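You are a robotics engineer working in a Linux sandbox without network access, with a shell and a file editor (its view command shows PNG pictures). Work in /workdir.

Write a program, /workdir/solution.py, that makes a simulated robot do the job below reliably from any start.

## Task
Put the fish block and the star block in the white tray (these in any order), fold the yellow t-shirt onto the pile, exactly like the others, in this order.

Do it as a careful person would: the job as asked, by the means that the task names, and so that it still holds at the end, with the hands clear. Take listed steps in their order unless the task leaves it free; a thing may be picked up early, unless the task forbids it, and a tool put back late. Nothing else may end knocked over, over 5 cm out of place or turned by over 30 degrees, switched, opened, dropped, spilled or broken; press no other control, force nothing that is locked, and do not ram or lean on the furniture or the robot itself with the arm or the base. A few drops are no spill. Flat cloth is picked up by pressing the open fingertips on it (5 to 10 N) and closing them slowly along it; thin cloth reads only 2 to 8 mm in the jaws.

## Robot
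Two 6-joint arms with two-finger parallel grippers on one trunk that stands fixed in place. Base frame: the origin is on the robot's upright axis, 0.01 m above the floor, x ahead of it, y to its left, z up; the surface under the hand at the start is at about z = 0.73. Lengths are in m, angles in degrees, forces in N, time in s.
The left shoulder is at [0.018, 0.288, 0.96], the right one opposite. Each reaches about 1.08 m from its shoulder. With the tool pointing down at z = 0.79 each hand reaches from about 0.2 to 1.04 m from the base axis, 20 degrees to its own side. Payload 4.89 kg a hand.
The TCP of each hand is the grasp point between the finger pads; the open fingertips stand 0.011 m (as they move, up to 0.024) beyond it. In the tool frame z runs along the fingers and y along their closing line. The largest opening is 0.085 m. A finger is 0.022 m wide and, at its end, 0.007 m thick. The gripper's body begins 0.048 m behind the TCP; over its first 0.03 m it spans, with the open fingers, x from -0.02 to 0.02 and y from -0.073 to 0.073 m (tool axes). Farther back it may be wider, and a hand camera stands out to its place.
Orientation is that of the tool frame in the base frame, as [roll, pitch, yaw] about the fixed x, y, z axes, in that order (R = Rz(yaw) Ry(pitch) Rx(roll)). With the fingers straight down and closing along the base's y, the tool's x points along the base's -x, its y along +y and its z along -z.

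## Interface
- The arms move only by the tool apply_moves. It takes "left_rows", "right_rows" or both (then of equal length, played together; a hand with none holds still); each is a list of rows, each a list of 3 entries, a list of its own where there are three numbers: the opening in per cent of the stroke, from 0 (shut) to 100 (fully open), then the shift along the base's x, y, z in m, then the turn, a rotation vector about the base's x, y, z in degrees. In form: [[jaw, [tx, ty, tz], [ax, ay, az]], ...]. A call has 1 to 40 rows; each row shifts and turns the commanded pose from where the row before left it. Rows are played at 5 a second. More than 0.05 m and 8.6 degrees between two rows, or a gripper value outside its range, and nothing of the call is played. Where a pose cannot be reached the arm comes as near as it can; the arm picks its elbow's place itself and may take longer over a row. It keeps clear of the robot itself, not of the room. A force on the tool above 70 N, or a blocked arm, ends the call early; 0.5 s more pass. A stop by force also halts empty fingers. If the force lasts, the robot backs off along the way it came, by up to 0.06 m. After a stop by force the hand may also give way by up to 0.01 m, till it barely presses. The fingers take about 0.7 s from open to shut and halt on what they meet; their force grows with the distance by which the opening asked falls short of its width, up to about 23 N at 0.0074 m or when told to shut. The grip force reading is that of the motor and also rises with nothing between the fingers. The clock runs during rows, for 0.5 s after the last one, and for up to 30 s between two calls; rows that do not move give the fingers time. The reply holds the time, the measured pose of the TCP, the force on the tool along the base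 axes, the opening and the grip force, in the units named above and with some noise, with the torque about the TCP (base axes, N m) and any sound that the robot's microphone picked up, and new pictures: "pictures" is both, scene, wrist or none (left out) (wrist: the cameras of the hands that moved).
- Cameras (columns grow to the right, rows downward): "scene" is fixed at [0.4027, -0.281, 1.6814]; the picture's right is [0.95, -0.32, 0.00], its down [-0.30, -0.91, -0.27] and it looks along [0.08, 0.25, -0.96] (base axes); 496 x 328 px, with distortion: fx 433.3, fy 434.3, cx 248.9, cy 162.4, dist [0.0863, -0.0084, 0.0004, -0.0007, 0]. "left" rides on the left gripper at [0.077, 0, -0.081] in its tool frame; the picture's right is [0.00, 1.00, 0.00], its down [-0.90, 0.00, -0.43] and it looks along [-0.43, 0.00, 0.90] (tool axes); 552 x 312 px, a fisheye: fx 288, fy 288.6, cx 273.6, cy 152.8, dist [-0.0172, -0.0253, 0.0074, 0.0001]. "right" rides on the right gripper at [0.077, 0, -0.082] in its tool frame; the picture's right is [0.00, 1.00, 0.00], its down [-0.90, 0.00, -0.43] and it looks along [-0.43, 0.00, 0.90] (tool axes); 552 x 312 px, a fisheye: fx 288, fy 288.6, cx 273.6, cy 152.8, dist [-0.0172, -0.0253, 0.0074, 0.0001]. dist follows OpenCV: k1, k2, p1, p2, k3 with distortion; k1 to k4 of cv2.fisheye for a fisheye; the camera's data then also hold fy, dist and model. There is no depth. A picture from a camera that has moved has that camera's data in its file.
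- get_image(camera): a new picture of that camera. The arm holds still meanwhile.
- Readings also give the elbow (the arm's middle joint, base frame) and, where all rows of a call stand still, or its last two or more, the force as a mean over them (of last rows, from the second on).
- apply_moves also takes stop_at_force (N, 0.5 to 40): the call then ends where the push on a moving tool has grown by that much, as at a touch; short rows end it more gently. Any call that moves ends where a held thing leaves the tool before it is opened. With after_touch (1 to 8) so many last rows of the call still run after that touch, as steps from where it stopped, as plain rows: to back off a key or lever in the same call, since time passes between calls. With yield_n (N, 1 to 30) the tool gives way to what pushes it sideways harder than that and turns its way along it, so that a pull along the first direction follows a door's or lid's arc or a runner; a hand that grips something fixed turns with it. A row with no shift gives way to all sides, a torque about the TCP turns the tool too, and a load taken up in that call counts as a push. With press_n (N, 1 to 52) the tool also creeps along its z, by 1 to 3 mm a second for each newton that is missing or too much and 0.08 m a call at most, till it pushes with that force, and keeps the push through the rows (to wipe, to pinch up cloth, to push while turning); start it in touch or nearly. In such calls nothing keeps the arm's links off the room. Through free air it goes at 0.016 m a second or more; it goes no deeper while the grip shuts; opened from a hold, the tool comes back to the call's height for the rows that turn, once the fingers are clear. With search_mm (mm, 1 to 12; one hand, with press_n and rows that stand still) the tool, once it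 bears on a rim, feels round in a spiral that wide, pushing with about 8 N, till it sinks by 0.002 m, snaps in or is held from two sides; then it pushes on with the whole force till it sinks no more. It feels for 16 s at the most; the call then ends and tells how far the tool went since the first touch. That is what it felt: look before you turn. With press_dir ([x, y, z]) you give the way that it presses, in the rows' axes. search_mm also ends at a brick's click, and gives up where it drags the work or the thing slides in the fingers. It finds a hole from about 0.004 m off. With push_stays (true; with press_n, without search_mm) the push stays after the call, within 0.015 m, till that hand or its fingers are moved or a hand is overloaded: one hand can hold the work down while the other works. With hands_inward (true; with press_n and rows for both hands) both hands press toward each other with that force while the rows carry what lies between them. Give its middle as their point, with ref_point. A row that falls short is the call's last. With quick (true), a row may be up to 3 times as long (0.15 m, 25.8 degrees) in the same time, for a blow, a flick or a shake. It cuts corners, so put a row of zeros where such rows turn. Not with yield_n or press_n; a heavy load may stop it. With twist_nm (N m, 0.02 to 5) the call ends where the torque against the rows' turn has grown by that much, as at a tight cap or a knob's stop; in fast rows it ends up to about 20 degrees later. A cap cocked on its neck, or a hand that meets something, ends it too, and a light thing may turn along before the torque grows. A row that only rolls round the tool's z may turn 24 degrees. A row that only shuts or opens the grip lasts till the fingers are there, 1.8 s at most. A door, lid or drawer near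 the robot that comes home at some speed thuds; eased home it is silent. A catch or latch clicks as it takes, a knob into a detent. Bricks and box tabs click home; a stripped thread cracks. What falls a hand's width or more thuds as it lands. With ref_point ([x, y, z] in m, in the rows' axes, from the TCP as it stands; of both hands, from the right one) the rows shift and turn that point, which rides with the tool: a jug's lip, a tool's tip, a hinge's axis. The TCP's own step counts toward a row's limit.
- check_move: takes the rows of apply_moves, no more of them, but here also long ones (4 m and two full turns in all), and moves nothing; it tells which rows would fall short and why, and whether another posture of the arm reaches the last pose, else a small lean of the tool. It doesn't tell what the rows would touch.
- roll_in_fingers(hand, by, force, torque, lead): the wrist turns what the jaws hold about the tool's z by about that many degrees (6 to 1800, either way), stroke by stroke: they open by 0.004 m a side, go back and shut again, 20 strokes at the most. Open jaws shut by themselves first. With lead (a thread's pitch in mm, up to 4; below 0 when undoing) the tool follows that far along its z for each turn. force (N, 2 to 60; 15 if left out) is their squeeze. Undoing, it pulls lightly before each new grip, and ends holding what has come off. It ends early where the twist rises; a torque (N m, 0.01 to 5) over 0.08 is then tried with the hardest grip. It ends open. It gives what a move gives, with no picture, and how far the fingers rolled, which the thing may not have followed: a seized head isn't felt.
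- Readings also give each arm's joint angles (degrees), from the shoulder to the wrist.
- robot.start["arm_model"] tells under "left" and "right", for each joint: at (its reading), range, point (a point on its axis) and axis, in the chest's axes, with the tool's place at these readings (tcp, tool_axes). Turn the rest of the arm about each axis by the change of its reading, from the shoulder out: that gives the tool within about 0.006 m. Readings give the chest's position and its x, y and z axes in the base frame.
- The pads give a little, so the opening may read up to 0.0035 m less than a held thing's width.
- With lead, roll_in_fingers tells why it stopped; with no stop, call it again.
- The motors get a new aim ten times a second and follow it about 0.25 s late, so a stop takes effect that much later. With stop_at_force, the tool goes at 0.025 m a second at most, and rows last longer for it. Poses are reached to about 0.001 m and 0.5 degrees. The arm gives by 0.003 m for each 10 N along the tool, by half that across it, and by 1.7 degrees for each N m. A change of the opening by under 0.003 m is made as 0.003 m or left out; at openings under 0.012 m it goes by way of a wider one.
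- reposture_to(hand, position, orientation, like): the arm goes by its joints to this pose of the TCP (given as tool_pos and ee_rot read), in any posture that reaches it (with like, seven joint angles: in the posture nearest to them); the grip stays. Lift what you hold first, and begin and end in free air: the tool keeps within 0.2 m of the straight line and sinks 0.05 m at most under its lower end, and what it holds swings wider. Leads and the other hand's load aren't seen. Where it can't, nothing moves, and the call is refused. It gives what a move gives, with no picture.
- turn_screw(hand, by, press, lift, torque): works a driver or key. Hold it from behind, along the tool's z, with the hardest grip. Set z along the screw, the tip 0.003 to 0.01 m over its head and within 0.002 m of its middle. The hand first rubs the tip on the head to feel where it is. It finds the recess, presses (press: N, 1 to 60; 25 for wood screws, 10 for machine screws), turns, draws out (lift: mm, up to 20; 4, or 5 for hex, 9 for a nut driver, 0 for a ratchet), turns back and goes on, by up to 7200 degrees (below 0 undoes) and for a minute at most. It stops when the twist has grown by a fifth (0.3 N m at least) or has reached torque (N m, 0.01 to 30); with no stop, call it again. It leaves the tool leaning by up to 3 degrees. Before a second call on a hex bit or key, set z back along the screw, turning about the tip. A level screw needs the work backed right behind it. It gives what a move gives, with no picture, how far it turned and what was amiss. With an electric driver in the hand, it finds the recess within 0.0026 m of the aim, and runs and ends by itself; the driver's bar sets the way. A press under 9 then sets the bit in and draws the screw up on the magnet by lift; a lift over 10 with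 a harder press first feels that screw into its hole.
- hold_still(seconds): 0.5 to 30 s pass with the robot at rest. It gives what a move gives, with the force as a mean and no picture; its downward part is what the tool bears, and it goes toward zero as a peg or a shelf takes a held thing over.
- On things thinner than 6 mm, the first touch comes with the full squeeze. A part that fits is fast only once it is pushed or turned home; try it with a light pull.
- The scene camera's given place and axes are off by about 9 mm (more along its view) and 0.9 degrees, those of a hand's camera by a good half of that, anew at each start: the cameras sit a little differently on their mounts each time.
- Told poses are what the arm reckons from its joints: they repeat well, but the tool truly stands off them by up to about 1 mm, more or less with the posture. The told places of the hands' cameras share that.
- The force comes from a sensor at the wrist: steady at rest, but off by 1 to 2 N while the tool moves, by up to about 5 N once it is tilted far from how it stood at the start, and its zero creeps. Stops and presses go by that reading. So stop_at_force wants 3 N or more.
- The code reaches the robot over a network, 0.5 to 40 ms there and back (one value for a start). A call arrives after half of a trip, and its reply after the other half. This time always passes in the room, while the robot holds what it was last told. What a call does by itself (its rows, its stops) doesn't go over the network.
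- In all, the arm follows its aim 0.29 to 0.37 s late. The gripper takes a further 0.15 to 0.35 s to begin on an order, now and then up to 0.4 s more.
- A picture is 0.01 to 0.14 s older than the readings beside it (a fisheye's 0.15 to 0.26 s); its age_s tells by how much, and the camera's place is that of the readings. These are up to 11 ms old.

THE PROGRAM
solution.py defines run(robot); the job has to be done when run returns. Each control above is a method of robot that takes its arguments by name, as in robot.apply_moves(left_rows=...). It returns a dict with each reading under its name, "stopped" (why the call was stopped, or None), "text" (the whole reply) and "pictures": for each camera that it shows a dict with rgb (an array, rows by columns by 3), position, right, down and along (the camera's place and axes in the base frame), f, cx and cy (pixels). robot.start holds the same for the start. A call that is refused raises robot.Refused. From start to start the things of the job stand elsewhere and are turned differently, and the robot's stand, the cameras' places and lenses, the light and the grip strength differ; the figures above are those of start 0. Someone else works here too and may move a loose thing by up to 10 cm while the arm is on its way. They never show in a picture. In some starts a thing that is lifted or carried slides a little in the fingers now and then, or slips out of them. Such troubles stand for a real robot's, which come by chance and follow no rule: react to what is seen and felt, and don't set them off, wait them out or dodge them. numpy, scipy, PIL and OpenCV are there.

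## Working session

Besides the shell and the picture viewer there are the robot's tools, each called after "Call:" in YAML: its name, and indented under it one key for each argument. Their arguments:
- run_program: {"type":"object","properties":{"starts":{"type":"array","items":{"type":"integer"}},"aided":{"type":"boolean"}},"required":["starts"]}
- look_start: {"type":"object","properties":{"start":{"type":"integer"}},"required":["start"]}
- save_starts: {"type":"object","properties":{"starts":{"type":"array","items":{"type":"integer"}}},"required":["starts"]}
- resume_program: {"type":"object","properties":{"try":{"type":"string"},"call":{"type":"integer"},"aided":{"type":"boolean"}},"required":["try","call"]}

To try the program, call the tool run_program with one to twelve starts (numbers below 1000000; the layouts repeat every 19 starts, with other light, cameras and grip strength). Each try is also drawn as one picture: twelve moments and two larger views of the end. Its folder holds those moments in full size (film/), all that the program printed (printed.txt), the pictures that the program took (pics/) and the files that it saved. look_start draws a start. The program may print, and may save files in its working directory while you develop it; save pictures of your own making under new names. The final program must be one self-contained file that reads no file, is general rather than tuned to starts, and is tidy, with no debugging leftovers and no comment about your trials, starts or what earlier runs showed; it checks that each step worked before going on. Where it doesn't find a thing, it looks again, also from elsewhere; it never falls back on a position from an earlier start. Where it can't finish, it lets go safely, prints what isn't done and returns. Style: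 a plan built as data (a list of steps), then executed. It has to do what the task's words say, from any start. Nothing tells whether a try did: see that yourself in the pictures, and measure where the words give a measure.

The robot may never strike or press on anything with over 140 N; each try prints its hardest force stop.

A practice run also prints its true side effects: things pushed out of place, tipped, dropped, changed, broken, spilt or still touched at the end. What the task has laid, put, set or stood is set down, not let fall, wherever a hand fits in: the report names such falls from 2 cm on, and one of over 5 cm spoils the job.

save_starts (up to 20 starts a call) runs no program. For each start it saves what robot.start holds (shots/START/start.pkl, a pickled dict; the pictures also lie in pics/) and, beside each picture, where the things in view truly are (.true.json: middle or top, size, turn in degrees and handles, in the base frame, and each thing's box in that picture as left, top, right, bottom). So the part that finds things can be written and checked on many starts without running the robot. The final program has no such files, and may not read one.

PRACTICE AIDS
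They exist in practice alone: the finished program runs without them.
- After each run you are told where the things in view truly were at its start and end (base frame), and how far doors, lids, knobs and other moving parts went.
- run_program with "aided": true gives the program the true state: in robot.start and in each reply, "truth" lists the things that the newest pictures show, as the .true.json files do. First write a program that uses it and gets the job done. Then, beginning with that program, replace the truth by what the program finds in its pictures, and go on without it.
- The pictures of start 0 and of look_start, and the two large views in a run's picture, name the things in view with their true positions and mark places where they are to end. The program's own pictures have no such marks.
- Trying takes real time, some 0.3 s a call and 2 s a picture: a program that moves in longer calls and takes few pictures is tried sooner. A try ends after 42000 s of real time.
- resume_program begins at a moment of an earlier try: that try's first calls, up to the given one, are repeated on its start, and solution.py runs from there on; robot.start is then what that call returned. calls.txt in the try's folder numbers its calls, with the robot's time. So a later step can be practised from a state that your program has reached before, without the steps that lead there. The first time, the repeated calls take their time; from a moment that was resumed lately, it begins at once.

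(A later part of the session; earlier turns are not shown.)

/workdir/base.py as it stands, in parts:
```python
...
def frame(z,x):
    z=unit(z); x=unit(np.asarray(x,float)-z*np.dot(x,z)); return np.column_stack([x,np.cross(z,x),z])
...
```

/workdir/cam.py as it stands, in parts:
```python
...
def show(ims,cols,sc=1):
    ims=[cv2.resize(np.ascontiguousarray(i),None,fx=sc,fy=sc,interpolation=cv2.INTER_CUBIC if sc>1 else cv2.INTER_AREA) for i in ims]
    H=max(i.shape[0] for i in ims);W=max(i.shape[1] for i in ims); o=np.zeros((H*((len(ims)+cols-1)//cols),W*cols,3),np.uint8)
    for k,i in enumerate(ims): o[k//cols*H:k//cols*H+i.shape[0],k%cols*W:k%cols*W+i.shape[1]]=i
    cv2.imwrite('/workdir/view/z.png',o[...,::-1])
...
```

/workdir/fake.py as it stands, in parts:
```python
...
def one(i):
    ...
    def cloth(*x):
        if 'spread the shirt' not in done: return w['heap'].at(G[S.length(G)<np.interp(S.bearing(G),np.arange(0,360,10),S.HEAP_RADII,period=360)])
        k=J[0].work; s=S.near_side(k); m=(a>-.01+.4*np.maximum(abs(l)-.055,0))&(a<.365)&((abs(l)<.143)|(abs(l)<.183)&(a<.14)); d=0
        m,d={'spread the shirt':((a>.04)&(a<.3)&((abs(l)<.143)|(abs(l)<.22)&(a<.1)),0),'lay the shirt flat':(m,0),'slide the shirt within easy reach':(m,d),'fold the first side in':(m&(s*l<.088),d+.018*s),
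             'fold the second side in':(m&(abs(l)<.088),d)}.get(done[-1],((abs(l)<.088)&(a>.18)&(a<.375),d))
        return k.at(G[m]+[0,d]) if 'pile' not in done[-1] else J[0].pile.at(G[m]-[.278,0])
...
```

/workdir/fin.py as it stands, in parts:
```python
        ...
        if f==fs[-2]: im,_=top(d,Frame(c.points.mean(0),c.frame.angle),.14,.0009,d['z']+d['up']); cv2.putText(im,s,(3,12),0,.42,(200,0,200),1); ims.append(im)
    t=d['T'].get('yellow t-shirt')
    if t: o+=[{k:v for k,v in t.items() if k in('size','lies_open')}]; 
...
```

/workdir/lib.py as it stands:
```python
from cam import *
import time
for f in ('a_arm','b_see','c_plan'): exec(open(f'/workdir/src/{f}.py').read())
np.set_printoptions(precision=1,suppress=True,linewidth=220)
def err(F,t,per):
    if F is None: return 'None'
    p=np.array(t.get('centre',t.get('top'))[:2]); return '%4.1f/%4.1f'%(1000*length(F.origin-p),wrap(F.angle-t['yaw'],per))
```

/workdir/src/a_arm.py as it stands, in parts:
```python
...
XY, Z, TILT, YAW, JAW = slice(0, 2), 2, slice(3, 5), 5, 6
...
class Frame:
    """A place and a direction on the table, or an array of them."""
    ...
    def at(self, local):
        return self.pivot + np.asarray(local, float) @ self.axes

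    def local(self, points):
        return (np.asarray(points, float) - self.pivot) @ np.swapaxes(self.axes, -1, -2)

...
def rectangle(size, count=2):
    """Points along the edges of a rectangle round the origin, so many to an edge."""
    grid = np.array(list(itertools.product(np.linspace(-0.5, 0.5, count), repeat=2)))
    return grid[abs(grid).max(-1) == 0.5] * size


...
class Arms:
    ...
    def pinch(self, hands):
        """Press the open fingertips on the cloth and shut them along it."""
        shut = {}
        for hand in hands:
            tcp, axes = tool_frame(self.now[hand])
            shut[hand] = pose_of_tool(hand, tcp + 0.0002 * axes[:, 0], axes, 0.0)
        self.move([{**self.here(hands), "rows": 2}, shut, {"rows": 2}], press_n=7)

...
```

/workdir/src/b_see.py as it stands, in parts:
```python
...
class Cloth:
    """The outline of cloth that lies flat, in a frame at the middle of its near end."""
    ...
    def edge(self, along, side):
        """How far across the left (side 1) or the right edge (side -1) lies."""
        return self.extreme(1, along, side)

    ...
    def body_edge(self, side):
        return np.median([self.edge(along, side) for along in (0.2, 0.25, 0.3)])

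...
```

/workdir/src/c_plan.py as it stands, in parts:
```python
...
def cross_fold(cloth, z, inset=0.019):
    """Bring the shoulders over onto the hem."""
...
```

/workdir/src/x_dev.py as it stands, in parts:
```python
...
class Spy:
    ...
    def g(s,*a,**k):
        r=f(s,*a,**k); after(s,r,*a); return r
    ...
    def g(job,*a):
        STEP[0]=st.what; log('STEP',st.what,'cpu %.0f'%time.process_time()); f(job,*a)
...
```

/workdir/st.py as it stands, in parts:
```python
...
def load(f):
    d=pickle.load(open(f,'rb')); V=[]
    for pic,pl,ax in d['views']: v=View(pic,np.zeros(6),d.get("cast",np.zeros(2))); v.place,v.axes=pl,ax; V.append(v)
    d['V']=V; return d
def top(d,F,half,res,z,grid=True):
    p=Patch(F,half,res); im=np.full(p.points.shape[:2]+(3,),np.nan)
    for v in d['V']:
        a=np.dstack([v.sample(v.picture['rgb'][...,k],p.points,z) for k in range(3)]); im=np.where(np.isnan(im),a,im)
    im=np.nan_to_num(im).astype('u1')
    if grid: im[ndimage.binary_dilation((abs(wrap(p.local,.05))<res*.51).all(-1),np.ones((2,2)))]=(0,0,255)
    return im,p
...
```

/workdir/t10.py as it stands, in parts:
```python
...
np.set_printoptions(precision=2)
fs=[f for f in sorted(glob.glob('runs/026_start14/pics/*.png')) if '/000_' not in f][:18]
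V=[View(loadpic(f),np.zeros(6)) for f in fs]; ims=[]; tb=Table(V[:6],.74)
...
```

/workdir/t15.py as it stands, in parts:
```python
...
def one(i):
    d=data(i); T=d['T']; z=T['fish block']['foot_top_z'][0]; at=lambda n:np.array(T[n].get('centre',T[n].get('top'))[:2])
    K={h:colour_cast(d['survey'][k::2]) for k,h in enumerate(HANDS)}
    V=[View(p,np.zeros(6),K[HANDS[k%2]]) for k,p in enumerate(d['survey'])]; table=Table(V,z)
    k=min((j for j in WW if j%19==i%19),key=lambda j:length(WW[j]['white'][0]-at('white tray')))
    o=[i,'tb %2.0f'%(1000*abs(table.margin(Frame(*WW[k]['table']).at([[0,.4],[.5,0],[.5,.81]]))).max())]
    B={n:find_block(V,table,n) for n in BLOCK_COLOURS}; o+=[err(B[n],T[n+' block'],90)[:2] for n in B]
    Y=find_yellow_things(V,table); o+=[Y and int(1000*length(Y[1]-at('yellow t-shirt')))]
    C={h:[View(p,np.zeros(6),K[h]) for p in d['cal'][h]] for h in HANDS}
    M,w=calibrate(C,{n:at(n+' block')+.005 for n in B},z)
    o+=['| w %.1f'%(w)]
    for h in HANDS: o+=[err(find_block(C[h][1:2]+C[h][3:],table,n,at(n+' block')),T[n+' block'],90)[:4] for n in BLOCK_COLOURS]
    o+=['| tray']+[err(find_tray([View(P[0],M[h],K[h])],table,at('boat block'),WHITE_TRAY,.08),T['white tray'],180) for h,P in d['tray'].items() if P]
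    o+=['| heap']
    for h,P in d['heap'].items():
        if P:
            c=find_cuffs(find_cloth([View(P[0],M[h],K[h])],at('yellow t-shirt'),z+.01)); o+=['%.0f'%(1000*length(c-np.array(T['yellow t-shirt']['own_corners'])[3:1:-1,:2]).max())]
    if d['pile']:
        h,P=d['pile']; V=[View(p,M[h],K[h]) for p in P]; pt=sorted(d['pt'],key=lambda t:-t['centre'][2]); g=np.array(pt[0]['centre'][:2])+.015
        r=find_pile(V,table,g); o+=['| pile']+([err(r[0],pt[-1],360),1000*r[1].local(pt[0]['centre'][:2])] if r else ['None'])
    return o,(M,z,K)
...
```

View /workdir/view/z.png

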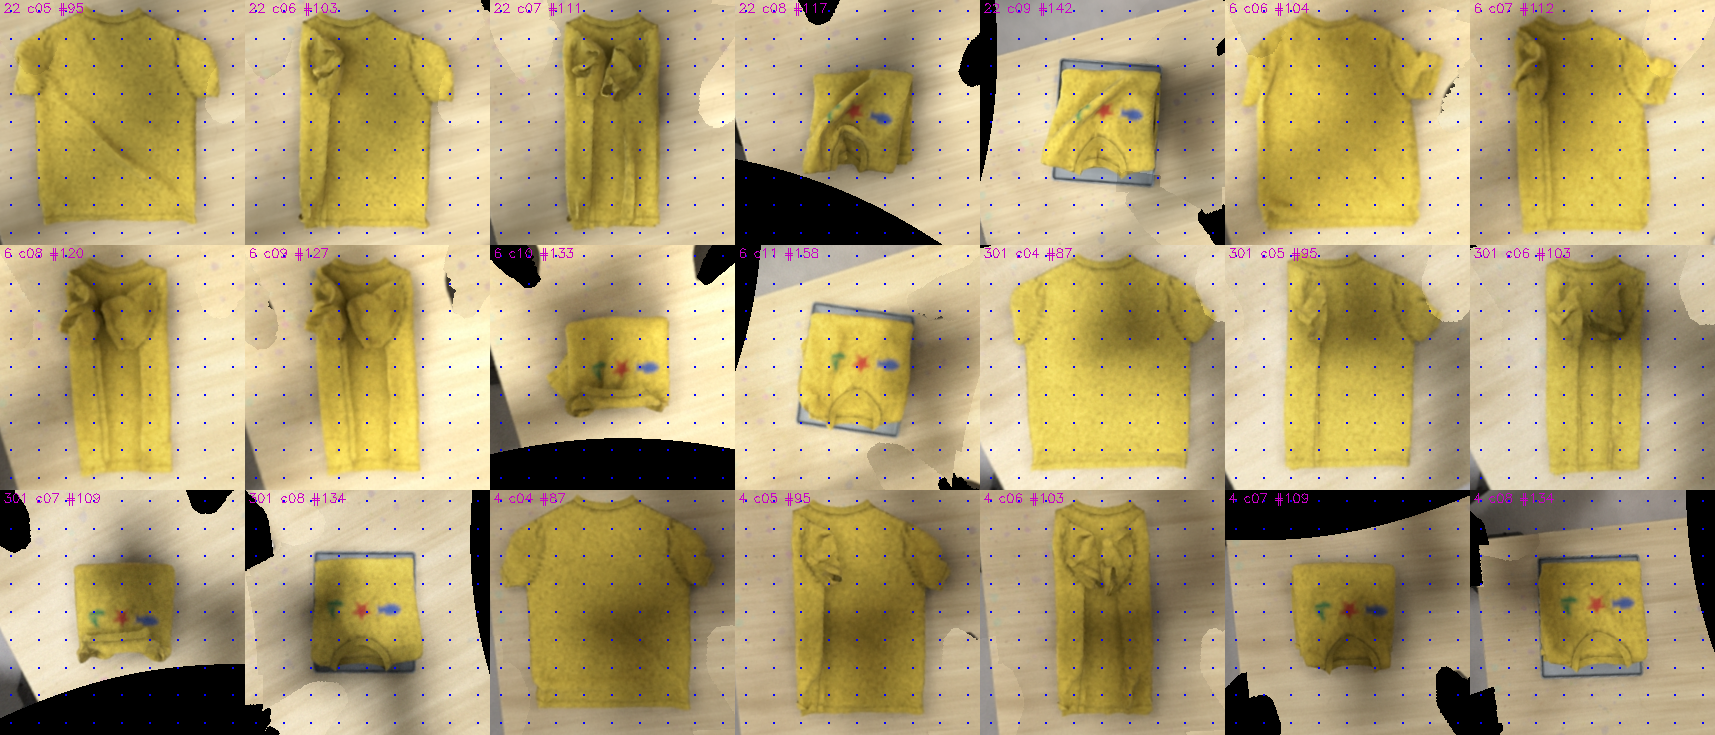

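```bash
cd /workdir && sed -n '/STEP fold the shirt across/,/STEP slide the pile near/p' runs/032_start22/log.txt runs/026_start18/log.txt | cut -c1-170; sed -n '/STEP slide the white tray back/,$p' runs/032_start1/log.txt | head -16 | cut -c1-150; cat > t17.py <<'E'
from st import *
np.set_printoptions(precision=0)
R=[]
for run in sorted(glob.glob('runs/0[23][4562]_start*')):
    fs=sorted(glob.glob(run+'/c*.pkl')); P=[pickle.load(open(f,'rb')) for f in fs]; 
    fl=[d for d in P if d['step'] in('lay the shirt flat','slide the shirt within easy reach')]; s2=[d for d in P if 'second' in d['step']]
    if not s2 or run<'runs/026': continue
    a,b=fl[-1],s2[-1]; ca,cb=[Cloth(d['points'].astype(float),d['work'][1]) for d in(a,b)]
    for k in(2,3):
        qa,qb=[c.frame.local(d['T']['yellow t-shirt']['own_corners'][k][:2]) for c,d in((ca,a),(cb,b))]; s=int(np.sign(qa[1]))
        out=max(s*cb.edge(x,s) for x in np.arange(.04,.16,.005))-s*cb.body_edge(s)
        R.append((round(1000*s*(ca.edge(.095,s)-ca.body_edge(s))),round(1000*(max(s*ca.edge(x,s) for x in np.arange(.04,.16,.005))-s*ca.body_edge(s))),run[5:].replace('_start',':'),1000*qa*[1,s],1000*qb*[1,s],round(1000*out)))
for r in sorted(R,key=lambda r:r[0]): print(*r)
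E
python t17.py
```

```text
STEP fold the shirt across cpu 15
#112 t=196.3 real 4 quick l [ 0.562 -0.006  0.765] F [0.0, 2.6, 1.6] w 0.0391 r [ 0.689 -0.059  0.765] F [-0.6, -0.1, 1.0] w 0.0379
#113 t=199.9 real 34 press_n l [ 0.561 -0.009  0.76 ] F [0.1, 2.5, 6.5] w 0.0024 r [ 0.686 -0.061  0.759] F [-0.9, 0.6, 9.0] w 0.0031
INFO pinch r w 0.0031 tilt 26 l w 0.0024 tilt 26
#114 t=203.5 real 42 l [ 0.424 -0.338  0.773] F [2.3, 0.2, 1.9] w 0.0019 r [ 0.556 -0.393  0.772] F [-0.1, -0.2, 1.9] w 0.0031
#115 t=205.4 real 23 l [ 0.425 -0.338  0.823] F [1.7, -0.8, -0.1] w 0.03 r [ 0.556 -0.393  0.822] F [1.1, -0.6, -0.5] w 0.0305
#116 t=208.5 real 20 quick l [0.451 0.4   0.954] F [0.3, -0.6, 0.3] w 0.03 r [ 0.556 -0.255  1.01 ] F [-0.1, -0.3, 0.2] w 0.0852
#117 picture right
STEP slide the pile near cpu 16
STEP fold the shirt across cpu 19
#104 t=189.4 real 8 quick l [ 0.774 -0.045  0.781] F [-0.6, 0.3, 0.1] w 0.0385 r [ 0.812 -0.186  0.781] F [0.6, 0.2, 0.4] w 0.038
#105 t=192.0 real 43 press_n l [ 0.771 -0.047  0.776] F [1.4, 0.7, 7.9] w 0.004 r [ 0.808 -0.186  0.776] F [0.3, 1.3, 6.8] w 0.002
INFO pinch r w 0.002 tilt 26 l w 0.004 tilt 26
#106 t=195.6 real 65 l [ 0.423 -0.135  0.789] F [1.1, -0.3, 5.1] w 0.004 r [ 0.462 -0.282  0.788] F [0.1, 0.6, 3.4] w 0.002
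#107 t=197.4 real 29 l [ 0.423 -0.134  0.839] F [0.1, -1.0, 0.9] w 0.03 r [ 0.463 -0.282  0.839] F [-0.4, 0.6, -0.7] w 0.03
#108 t=200.1 real 20 quick l [0.449 0.4   0.969] F [-0.4, -0.2, 0.2] w 0.03 r [ 0.569 -0.163  1.007] F [-0.1, 0.1, 0.7] w 0.0848
#109 picture right
STEP slide the pile near cpu 20
STEP slide the white tray back cpu 16
#167 t=316.2 real 1 quick l [0.971 0.193 0.94 ] F [-0.2, -0.8, 0.7] w 0.0851 r [ 0.449 -0.401  0.959] F [0.0, 0.2, -0.3] w 0.0304
#168 picture left
#169 t=320.1 real 2 quick l [1.073 0.19  0.816] F [-1.1, 0.2, 2.3] w 0.0171 r [ 0.449 -0.401  0.959] F [0.2, 0.6, -0.2] w 0.0304
#170 t=322.5 real 1 stop_at_force l [1.073 0.19  0.774] F [-0.6, -0.1, 3.7] w 0.0171
#171 t=324.2 real 2 l [1.073 0.19  0.774] F [-0.2, -0.6, 7.4] w 0.0
#172 t=326.1 real 1 l [1.073 0.19  0.842] F [-1.1, -0.2, 2.2] w 0.0179
#173 t=329.1 real 2 quick l [0.957 0.142 0.941] F [-0.2, -0.6, 1.8] w 0.0851 r [ 0.449 -0.401  0.959] F [0.3, 0.4, 0.2] w 0.0304
#174 picture left
#175 t=332.2 real 2 quick l [1.074 0.19  0.816] F [-0.8, -1.0, 2.9] w 0.0182 r [ 0.449 -0.401  0.959] F [0.4, 0.2, 0.3] w 0.0304
#176 t=334.6 real 1 stop_at_force l [1.074 0.19  0.774] F [-1.0, -0.2, 2.5] w 0.0182
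#177 t=336.4 real 2 l [1.074 0.19  0.774] F [-1.2, -0.4, 7.6] w 0.0
#178 t=338.3 real 1 l [1.074 0.19  0.843] F [-0.5, -1.4, 2.5] w 0.0179
#179 t=341.2 real 2 quick l [0.958 0.143 0.941] F [-0.4, -0.4, 1.2] w 0.0851 r [ 0.449 -0.401  0.959] F [0.5, 0.4, 0.4] w 0.0304
#180 picture left
#181 t=344.3 real 2 quick l [1.074 0.191 0.816] F [-1.2, -0.5, 2.6] w 0.0182 r [ 0.449 -0.401  0.959] F [0.6, 0.4, 0.3] w 0.0304
12 24 032:6 [136. 137.] [111.  99.] 18
22 30 032:9 [123. 144.] [107.  57.] 1
26 28 032:301 [113. 143.] [100.  72.] 3
27 42 026:2 [114. 132.] [117.  67.] 1
27 48 026:2 [125. 141.] [116.  56.] 2
28 42 026:6 [101. 126.] [96. 64.] 0
30 43 026:16 [129. 151.] [125.  38.] 2
30 44 032:10 [125. 148.] [126.  52.] 0
30 40 032:46 [119. 137.] [119.  39.] 3
31 32 026:12 [128. 160.] [123.  49.] 1
31 34 026:4 [115. 144.] [105.  88.] -1
31 37 032:22 [119. 155.] [94. 62.] 3
32 48 026:0 [107. 146.] [104.  63.] 2
32 45 026:16 [104. 128.] [103.  62.] 1
32 34 032:46 [113. 152.] [113.  39.] 1
33 50 026:10 [131. 159.] [131.  19.] 1
33 46 026:7 [111. 142.] [106.  64.] 3
33 44 032:1 [114. 146.] [109.  57.] 3
33 36 032:64 [101. 148.] [102.  36.] 0
34 37 026:10 [114. 142.] [117.  43.] 2
34 46 026:6 [124. 158.] [117.  17.] 1
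34 48 032:11 [128. 152.] [121.  28.] -2
34 49 032:301 [128. 160.] [111.  13.] 4
35 52 026:12 [113. 143.] [114.  41.] 1
35 45 026:18 [113. 150.] [102.  57.] 1
36 43 032:11 [103. 134.] [101.  58.] -3
36 46 032:4 [111. 145.] [109.  48.] 1
36 38 032:40 [104. 156.] [97. 43.] 2
37 47 026:18 [118. 157.] [118.  23.] 4
38 50 032:4 [124. 156.] [123.  23.] 0
38 48 032:40 [101. 144.] [100.  29.] 1
40 44 032:22 [106. 149.] [100.  30.] 3
41 48 026:5 [107. 142.] [93. 58.] 3
42 42 026:5 [108. 163.] [107.  27.] 1
45 57 032:9 [114. 179.] [110.  -1.] 1
46 55 032:10 [109. 181.] [99.  4.] 0
47 62 032:1 [116. 183.] [113.   0.] 4
49 50 032:6 [ 77. 185.] [ 77. -24.] 5
49 58 032:64 [104. 166.] [99. 27.] 4
73 75 026:7 [ 81. 209.] [ 87. -19.] 4
78 78 026:4 [ 96. 206.] [ 87. -21.] -3
79 79 026:0 [ 94. 210.] [ 87. -20.] 3
```

```bash
cd /workdir && for d in runs/026_* runs/032_*; do echo -n "${d#runs/} "; sed -n '/STEP fold the shirt across/,/STEP slide the pile near/p' $d/log.txt | grep -A2 press_n | grep '^#' | grep -oE 'w 0\.[0-9]+' | sed 's/w 0.00//' | tr '\n' ' '; echo -n '; '; done | sed 's/_start/:/g'; python - <<'E'
from st import *
ims=[]
for r in('032_start22','026_start18','032_start301','032_start4','032_start11'):
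    for st,al in(('second',.05),('across',.14)):
        f=[f for f in sorted(glob.glob(f'runs/{r}/c*.pkl')) if st in pickle.load(open(f,'rb'))['step']][-1]
        d=load(f); c=Cloth(d['points'].astype(float),d['work'][1]); F=Frame(c.frame.at([al,0]),c.frame.angle); im,p=top(d,F,.11,.0006,d['z']+d['up'],False); im=np.ascontiguousarray(np.clip(im*1.2,0,255).astype('u1'))
        if st=='second':
            for t in cross_fold(c,0).tracks:
                for s in(1,-1):
                    q=((F.local(t[0][XY])+[[-.011,s*.019],[.011,s*.026]])/.0006+183).astype(int)[:,::-1]; cv2.rectangle(im,tuple(q[0]),tuple(q[1]),(255,0,0),1)
        ims.append(im)
show(ims[::2]+ims[1::2],5)
E
```

```text
026:0 41 2 35 2 ; 026:10 28 2 28 2 ; 026:12 21 32 21 32 ; 026:14 ; 026:16 36 27 36 24 ; 026:18 4 2 4 2 ; 026:2 31 23 31 23 ; 026:22 ; 026:4 24 w 0.0 w 0.0292 w 0.0299 27 w 0.0 w 0.0296 w 0.0299 27 2 27 2 ; 026:5 32 2 27 2 ; 026:6 25 28 25 28 ; 026:7 29 19 29 19 ; 032:1 w 0.0 3 w 0.03 w 0.0304 19 3 19 3 ; 032:10 16 4 2 4 ; 032:11 35 27 31 27 ; 032:22 24 31 19 31 ; 032:301 29 2 29 2 ; 032:376 ; 032:4 24 24 24 24 ; 032:40 19 29 19 29 ; 032:46 24 35 24 35 ; 032:6 28 w 0.0 w 0.03 w 0.03 39 2 39 2 ; 032:64 44 21 44 21 ; 032:9 24 24 24 24 ; 
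```

View /workdir/view/z.png

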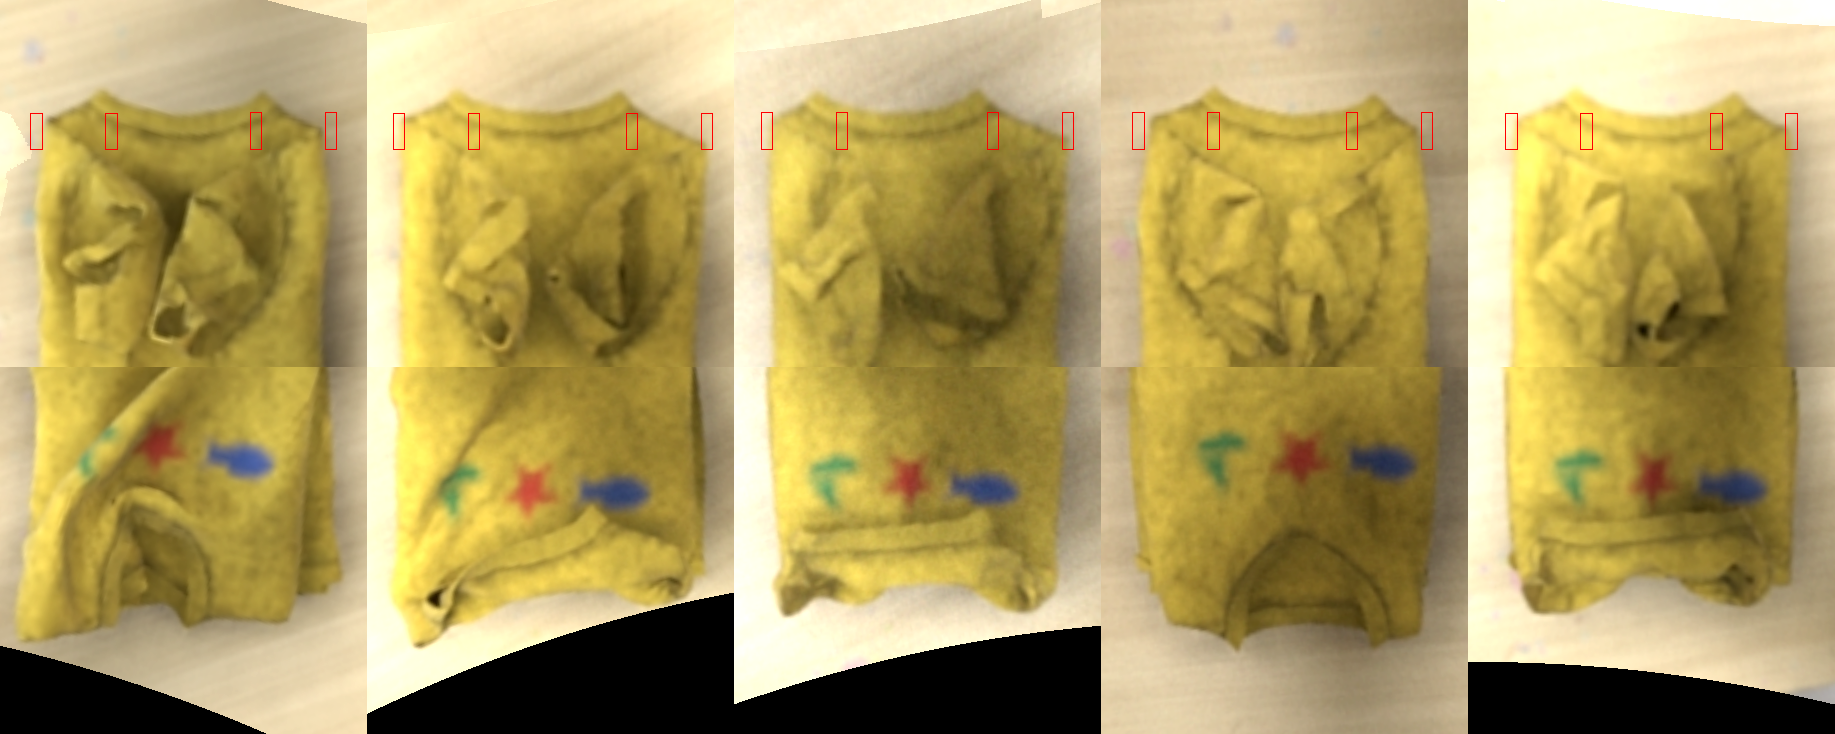

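```bash
cd /workdir
ls runs/032_start1/pics | tail -22 | head -4; ls runs/032_start1/film; python - <<'E'
from cam import *
f=sorted(glob.glob('runs/032_start1/pics/*left.png')); g=sorted(glob.glob('runs/032_start1/film/*'))
show([cv2.imread(x)[...,::-1] for x in (f[-8],g[-4])],2)
E
sed -n '/STEP make room/,/STEP spread/p' runs/032_start1/log.txt | cut -c1-120
```

```text
190_left.json
190_left.png
198_left.json
198_left.png
00_0s.png
01_28s.png
02_46s.png
03_72s.png
04_99s.png
05_118s.png
06_154s.png
07_185s.png
08_234s.png
09_294s.png
10_347s.png
11_413s.png
STEP make room for folding cpu 5
#59 t=85.2 real 2 quick l [0.45 0.4  0.95] F [-0.5, -0.2, -0.3] w 0.0847 r [ 0.826 -0.21   1.061] F [-1.1, -1.0, 0.3] w 
#60 picture right
#61 t=93.3 real 5 quick l [0.783 0.05  0.941] F [-0.6, -0.5, -0.2] w 0.0847 r [ 0.449 -0.4    0.951] F [-0.1, -0.3, 0.7]
#62 picture left
#63 t=96.2 real 2 quick l [0.796 0.082 0.815] F [0.5, -0.9, 3.2] w 0.0182 r [ 0.449 -0.4    0.95 ] F [0.0, -0.2, 0.4] w 
#64 t=98.6 real 2 stop_at_force l [0.796 0.082 0.774] F [-0.9, -0.3, 5.0] w 0.0179
#65 t=100.3 real 2 l [0.795 0.082 0.774] F [-2.4, -0.9, 11.3] w 0.0
#66 t=102.3 real 2 l [0.796 0.083 0.843] F [-1.5, -1.3, 2.3] w 0.0179
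#67 t=104.5 real 1 quick l [0.758 0.004 0.94 ] F [-0.9, -1.0, 0.9] w 0.0851 r [ 0.449 -0.413  0.951] F [-0.3, 0.1, 0.4] 
#68 picture left
#69 t=107.0 real 2 quick l [0.798 0.084 0.816] F [0.1, -1.1, 2.1] w 0.0179 r [ 0.449 -0.4    0.951] F [0.4, -0.3, 0.7] w
#70 t=109.4 real 2 stop_at_force l [0.797 0.084 0.774] F [-1.0, -0.7, 4.4] w 0.0179
#71 t=111.1 real 2 l [0.797 0.083 0.774] F [-2.2, -1.4, 10.4] w 0.0
#72 t=113.0 real 2 l [0.798 0.084 0.843] F [-0.1, -0.7, 1.6] w 0.0179
#73 t=115.3 real 1 quick l [0.76  0.005 0.94 ] F [-0.7, -0.3, 0.8] w 0.0851 r [ 0.45  -0.412  0.95 ] F [-0.4, 0.4, 0.4] 
#74 picture left
#75 t=117.8 real 2 quick l [0.799 0.085 0.816] F [-1.3, -0.5, 2.5] w 0.0179 r [ 0.45  -0.4    0.951] F [-0.1, 0.0, 0.6] 
#76 t=120.1 real 2 stop_at_force l [0.798 0.084 0.774] F [-0.6, -1.2, 3.3] w 0.0179
#77 t=121.8 real 2 l [0.799 0.085 0.772] F [-0.9, -0.6, 7.5] w 0.0049
#78 t=126.2 real 6 l [1.072 0.194 0.772] F [-2.3, -1.7, 8.3] w 0.0049
#79 t=128.1 real 2 l [1.074 0.195 0.853] F [-1.1, -0.2, 2.1] w 0.0148
#80 t=131.0 real 2 quick l [0.959 0.147 0.941] F [0.2, -0.6, 1.4] w 0.0851 r [ 0.449 -0.4    0.951] F [0.1, -0.1, 0.3] w
#81 picture left
INFO work Frame(origin=array([0.56, 0.34]), angle=np.float64(-60.0))
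STEP spread the shirt cpu 12
```

View /workdir/view/z.png

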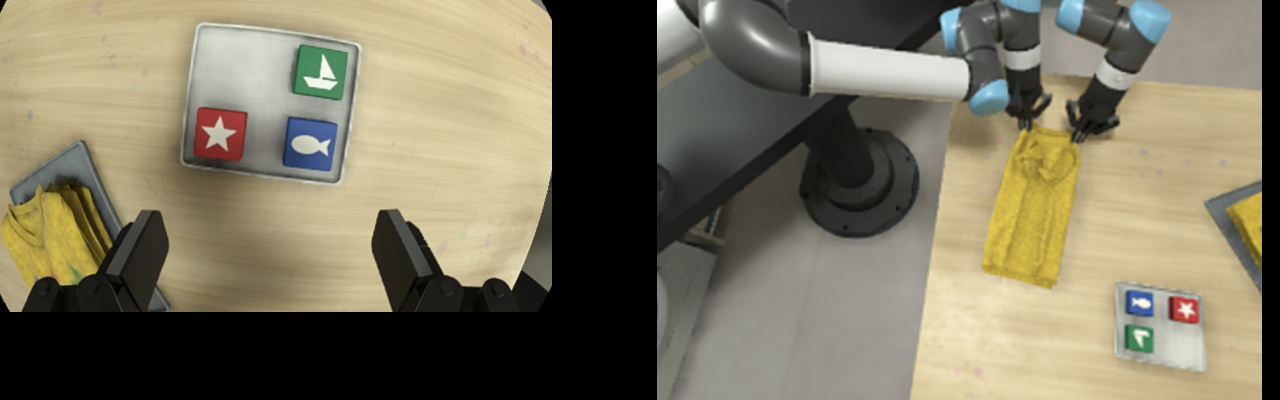

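```bash
cd /workdir && for s in 6 10 22; do sed -n '/STEP spread/,/STEP lay/p' runs/032_start$s/log.txt | grep -A2 press_n | grep '^#' | cut -c1-150; done; python - <<'E'
from st import *
ims=[]
for s,k,H in ((22,3,.16),(10,3,.16),(6,3,.16),(6,4,.25),(6,5,.25)):
    d=load(f'runs/032_start{s}/c0{k}.pkl'); F=Frame(d['points'].mean(0).astype(float),180.); r=H/170; im,p=top(d,F,H,r,d['z']+.01); im=np.ascontiguousarray(im)
    for j,c in enumerate(d['T']['yellow t-shirt']['own_corners']):
        q=(F.local(c[:2])/r+170).astype(int); cv2.circle(im,(int(q[1]),int(q[0])),4,(255,0,0),1); cv2.putText(im,str(j),(int(q[1])+5,int(q[0])),0,.5,(255,0,0),1)
    np.set_printoptions(precision=3); print(s,F.origin,d['T']['yellow t-shirt']['own_corners'][2:]); ims.append(im)
show(ims,5)
E
```

```text
#73 t=119.4 real 32 press_n r [ 0.623 -0.524  0.768] F [-1.7, 0.3, 7.6] w 0.0031
#74 t=121.7 real 24 r [ 0.649 -0.416  0.771] F [0.1, -1.0, 1.3] w 0.0031
#81 t=139.6 real 86 press_n l [ 0.649 -0.405  0.769] F [-2.3, 0.8, 7.6] w 0.0028 r [ 0.507 -0.595  0.771] F [0.2, 1.1, 7.1] w 0.0036
#82 t=144.4 real 57 l [ 0.769 -0.349  1.078] F [-0.9, 1.0, -1.7] w 0.0028 r [ 0.372 -0.254  1.087] F [0.4, 0.4, 0.9] w 0.0
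#90 t=160.7 real 36 press_n l [ 0.859 -0.087  0.768] F [-1.0, 2.6, 6.2] w 0.0025 r [ 0.823 -0.41   0.769] F [1.6, 0.6, 8.0] w 0.0031
#91 t=168.3 real 78 l [ 0.849 -0.093  0.772] F [-12.5, 3.5, 1.5] w 0.0025 r [0.447 0.015 0.774] F [12.0, -3.9, 1.4] w 0.0028
#73 t=121.8 real 33 press_n r [ 0.891 -0.242  0.759] F [0.7, -1.0, 7.0] w 0.0032
#74 t=123.6 real 22 r [ 0.869 -0.2    0.761] F [0.6, -0.1, 0.7] w 0.0032
#81 t=140.8 real 83 press_n l [ 0.861 -0.185  0.76 ] F [-1.5, -0.5, 7.8] w 0.0028 r [ 0.857 -0.395  0.759] F [2.7, 0.2, 7.4] w 0.0032
#82 t=147.7 real 69 l [0.658 0.242 0.764] F [-0.2, -2.0, 2.6] w 0.0028 r [ 0.358 -0.058  0.763] F [1.1, 0.5, 0.7] w 0.0032
#73 t=115.4 real 29 press_n r [ 0.485 -0.544  0.758] F [-1.1, 0.2, 8.2] w 0.0031
#74 t=117.2 real 26 r [ 0.508 -0.497  0.762] F [0.0, -1.4, 0.6] w 0.0031
#81 t=129.8 real 31 press_n l [ 0.513 -0.484  0.76 ] F [-1.9, 2.8, 5.9] w 0.0024 r [ 0.335 -0.605  0.758] F [1.2, -1.3, 8.2] w 0.0031
#82 t=136.8 real 76 l [ 0.798 -0.155  0.764] F [0.5, 0.6, 1.3] w 0.0019 r [0.408 0.005 0.764] F [0.9, -0.7, -0.2] w 0.0031
22 [ 0.404 -0.537] [[0.334, -0.614, 0.745], [0.509, -0.503, 0.742]]
10 [ 0.838 -0.298] [[0.863, -0.398, 0.745], [0.865, -0.194, 0.74]]
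6 [ 0.56  -0.511] [[0.538, -0.601, 0.758], [0.646, -0.42, 0.749]]
6 [ 0.833 -0.264] [[0.915, -0.417, 0.749], [0.847, -0.106, 0.75]]
6 [ 0.537 -0.097] [[0.377, -0.034, 0.744], [0.58, 0.007, 0.753]]
```

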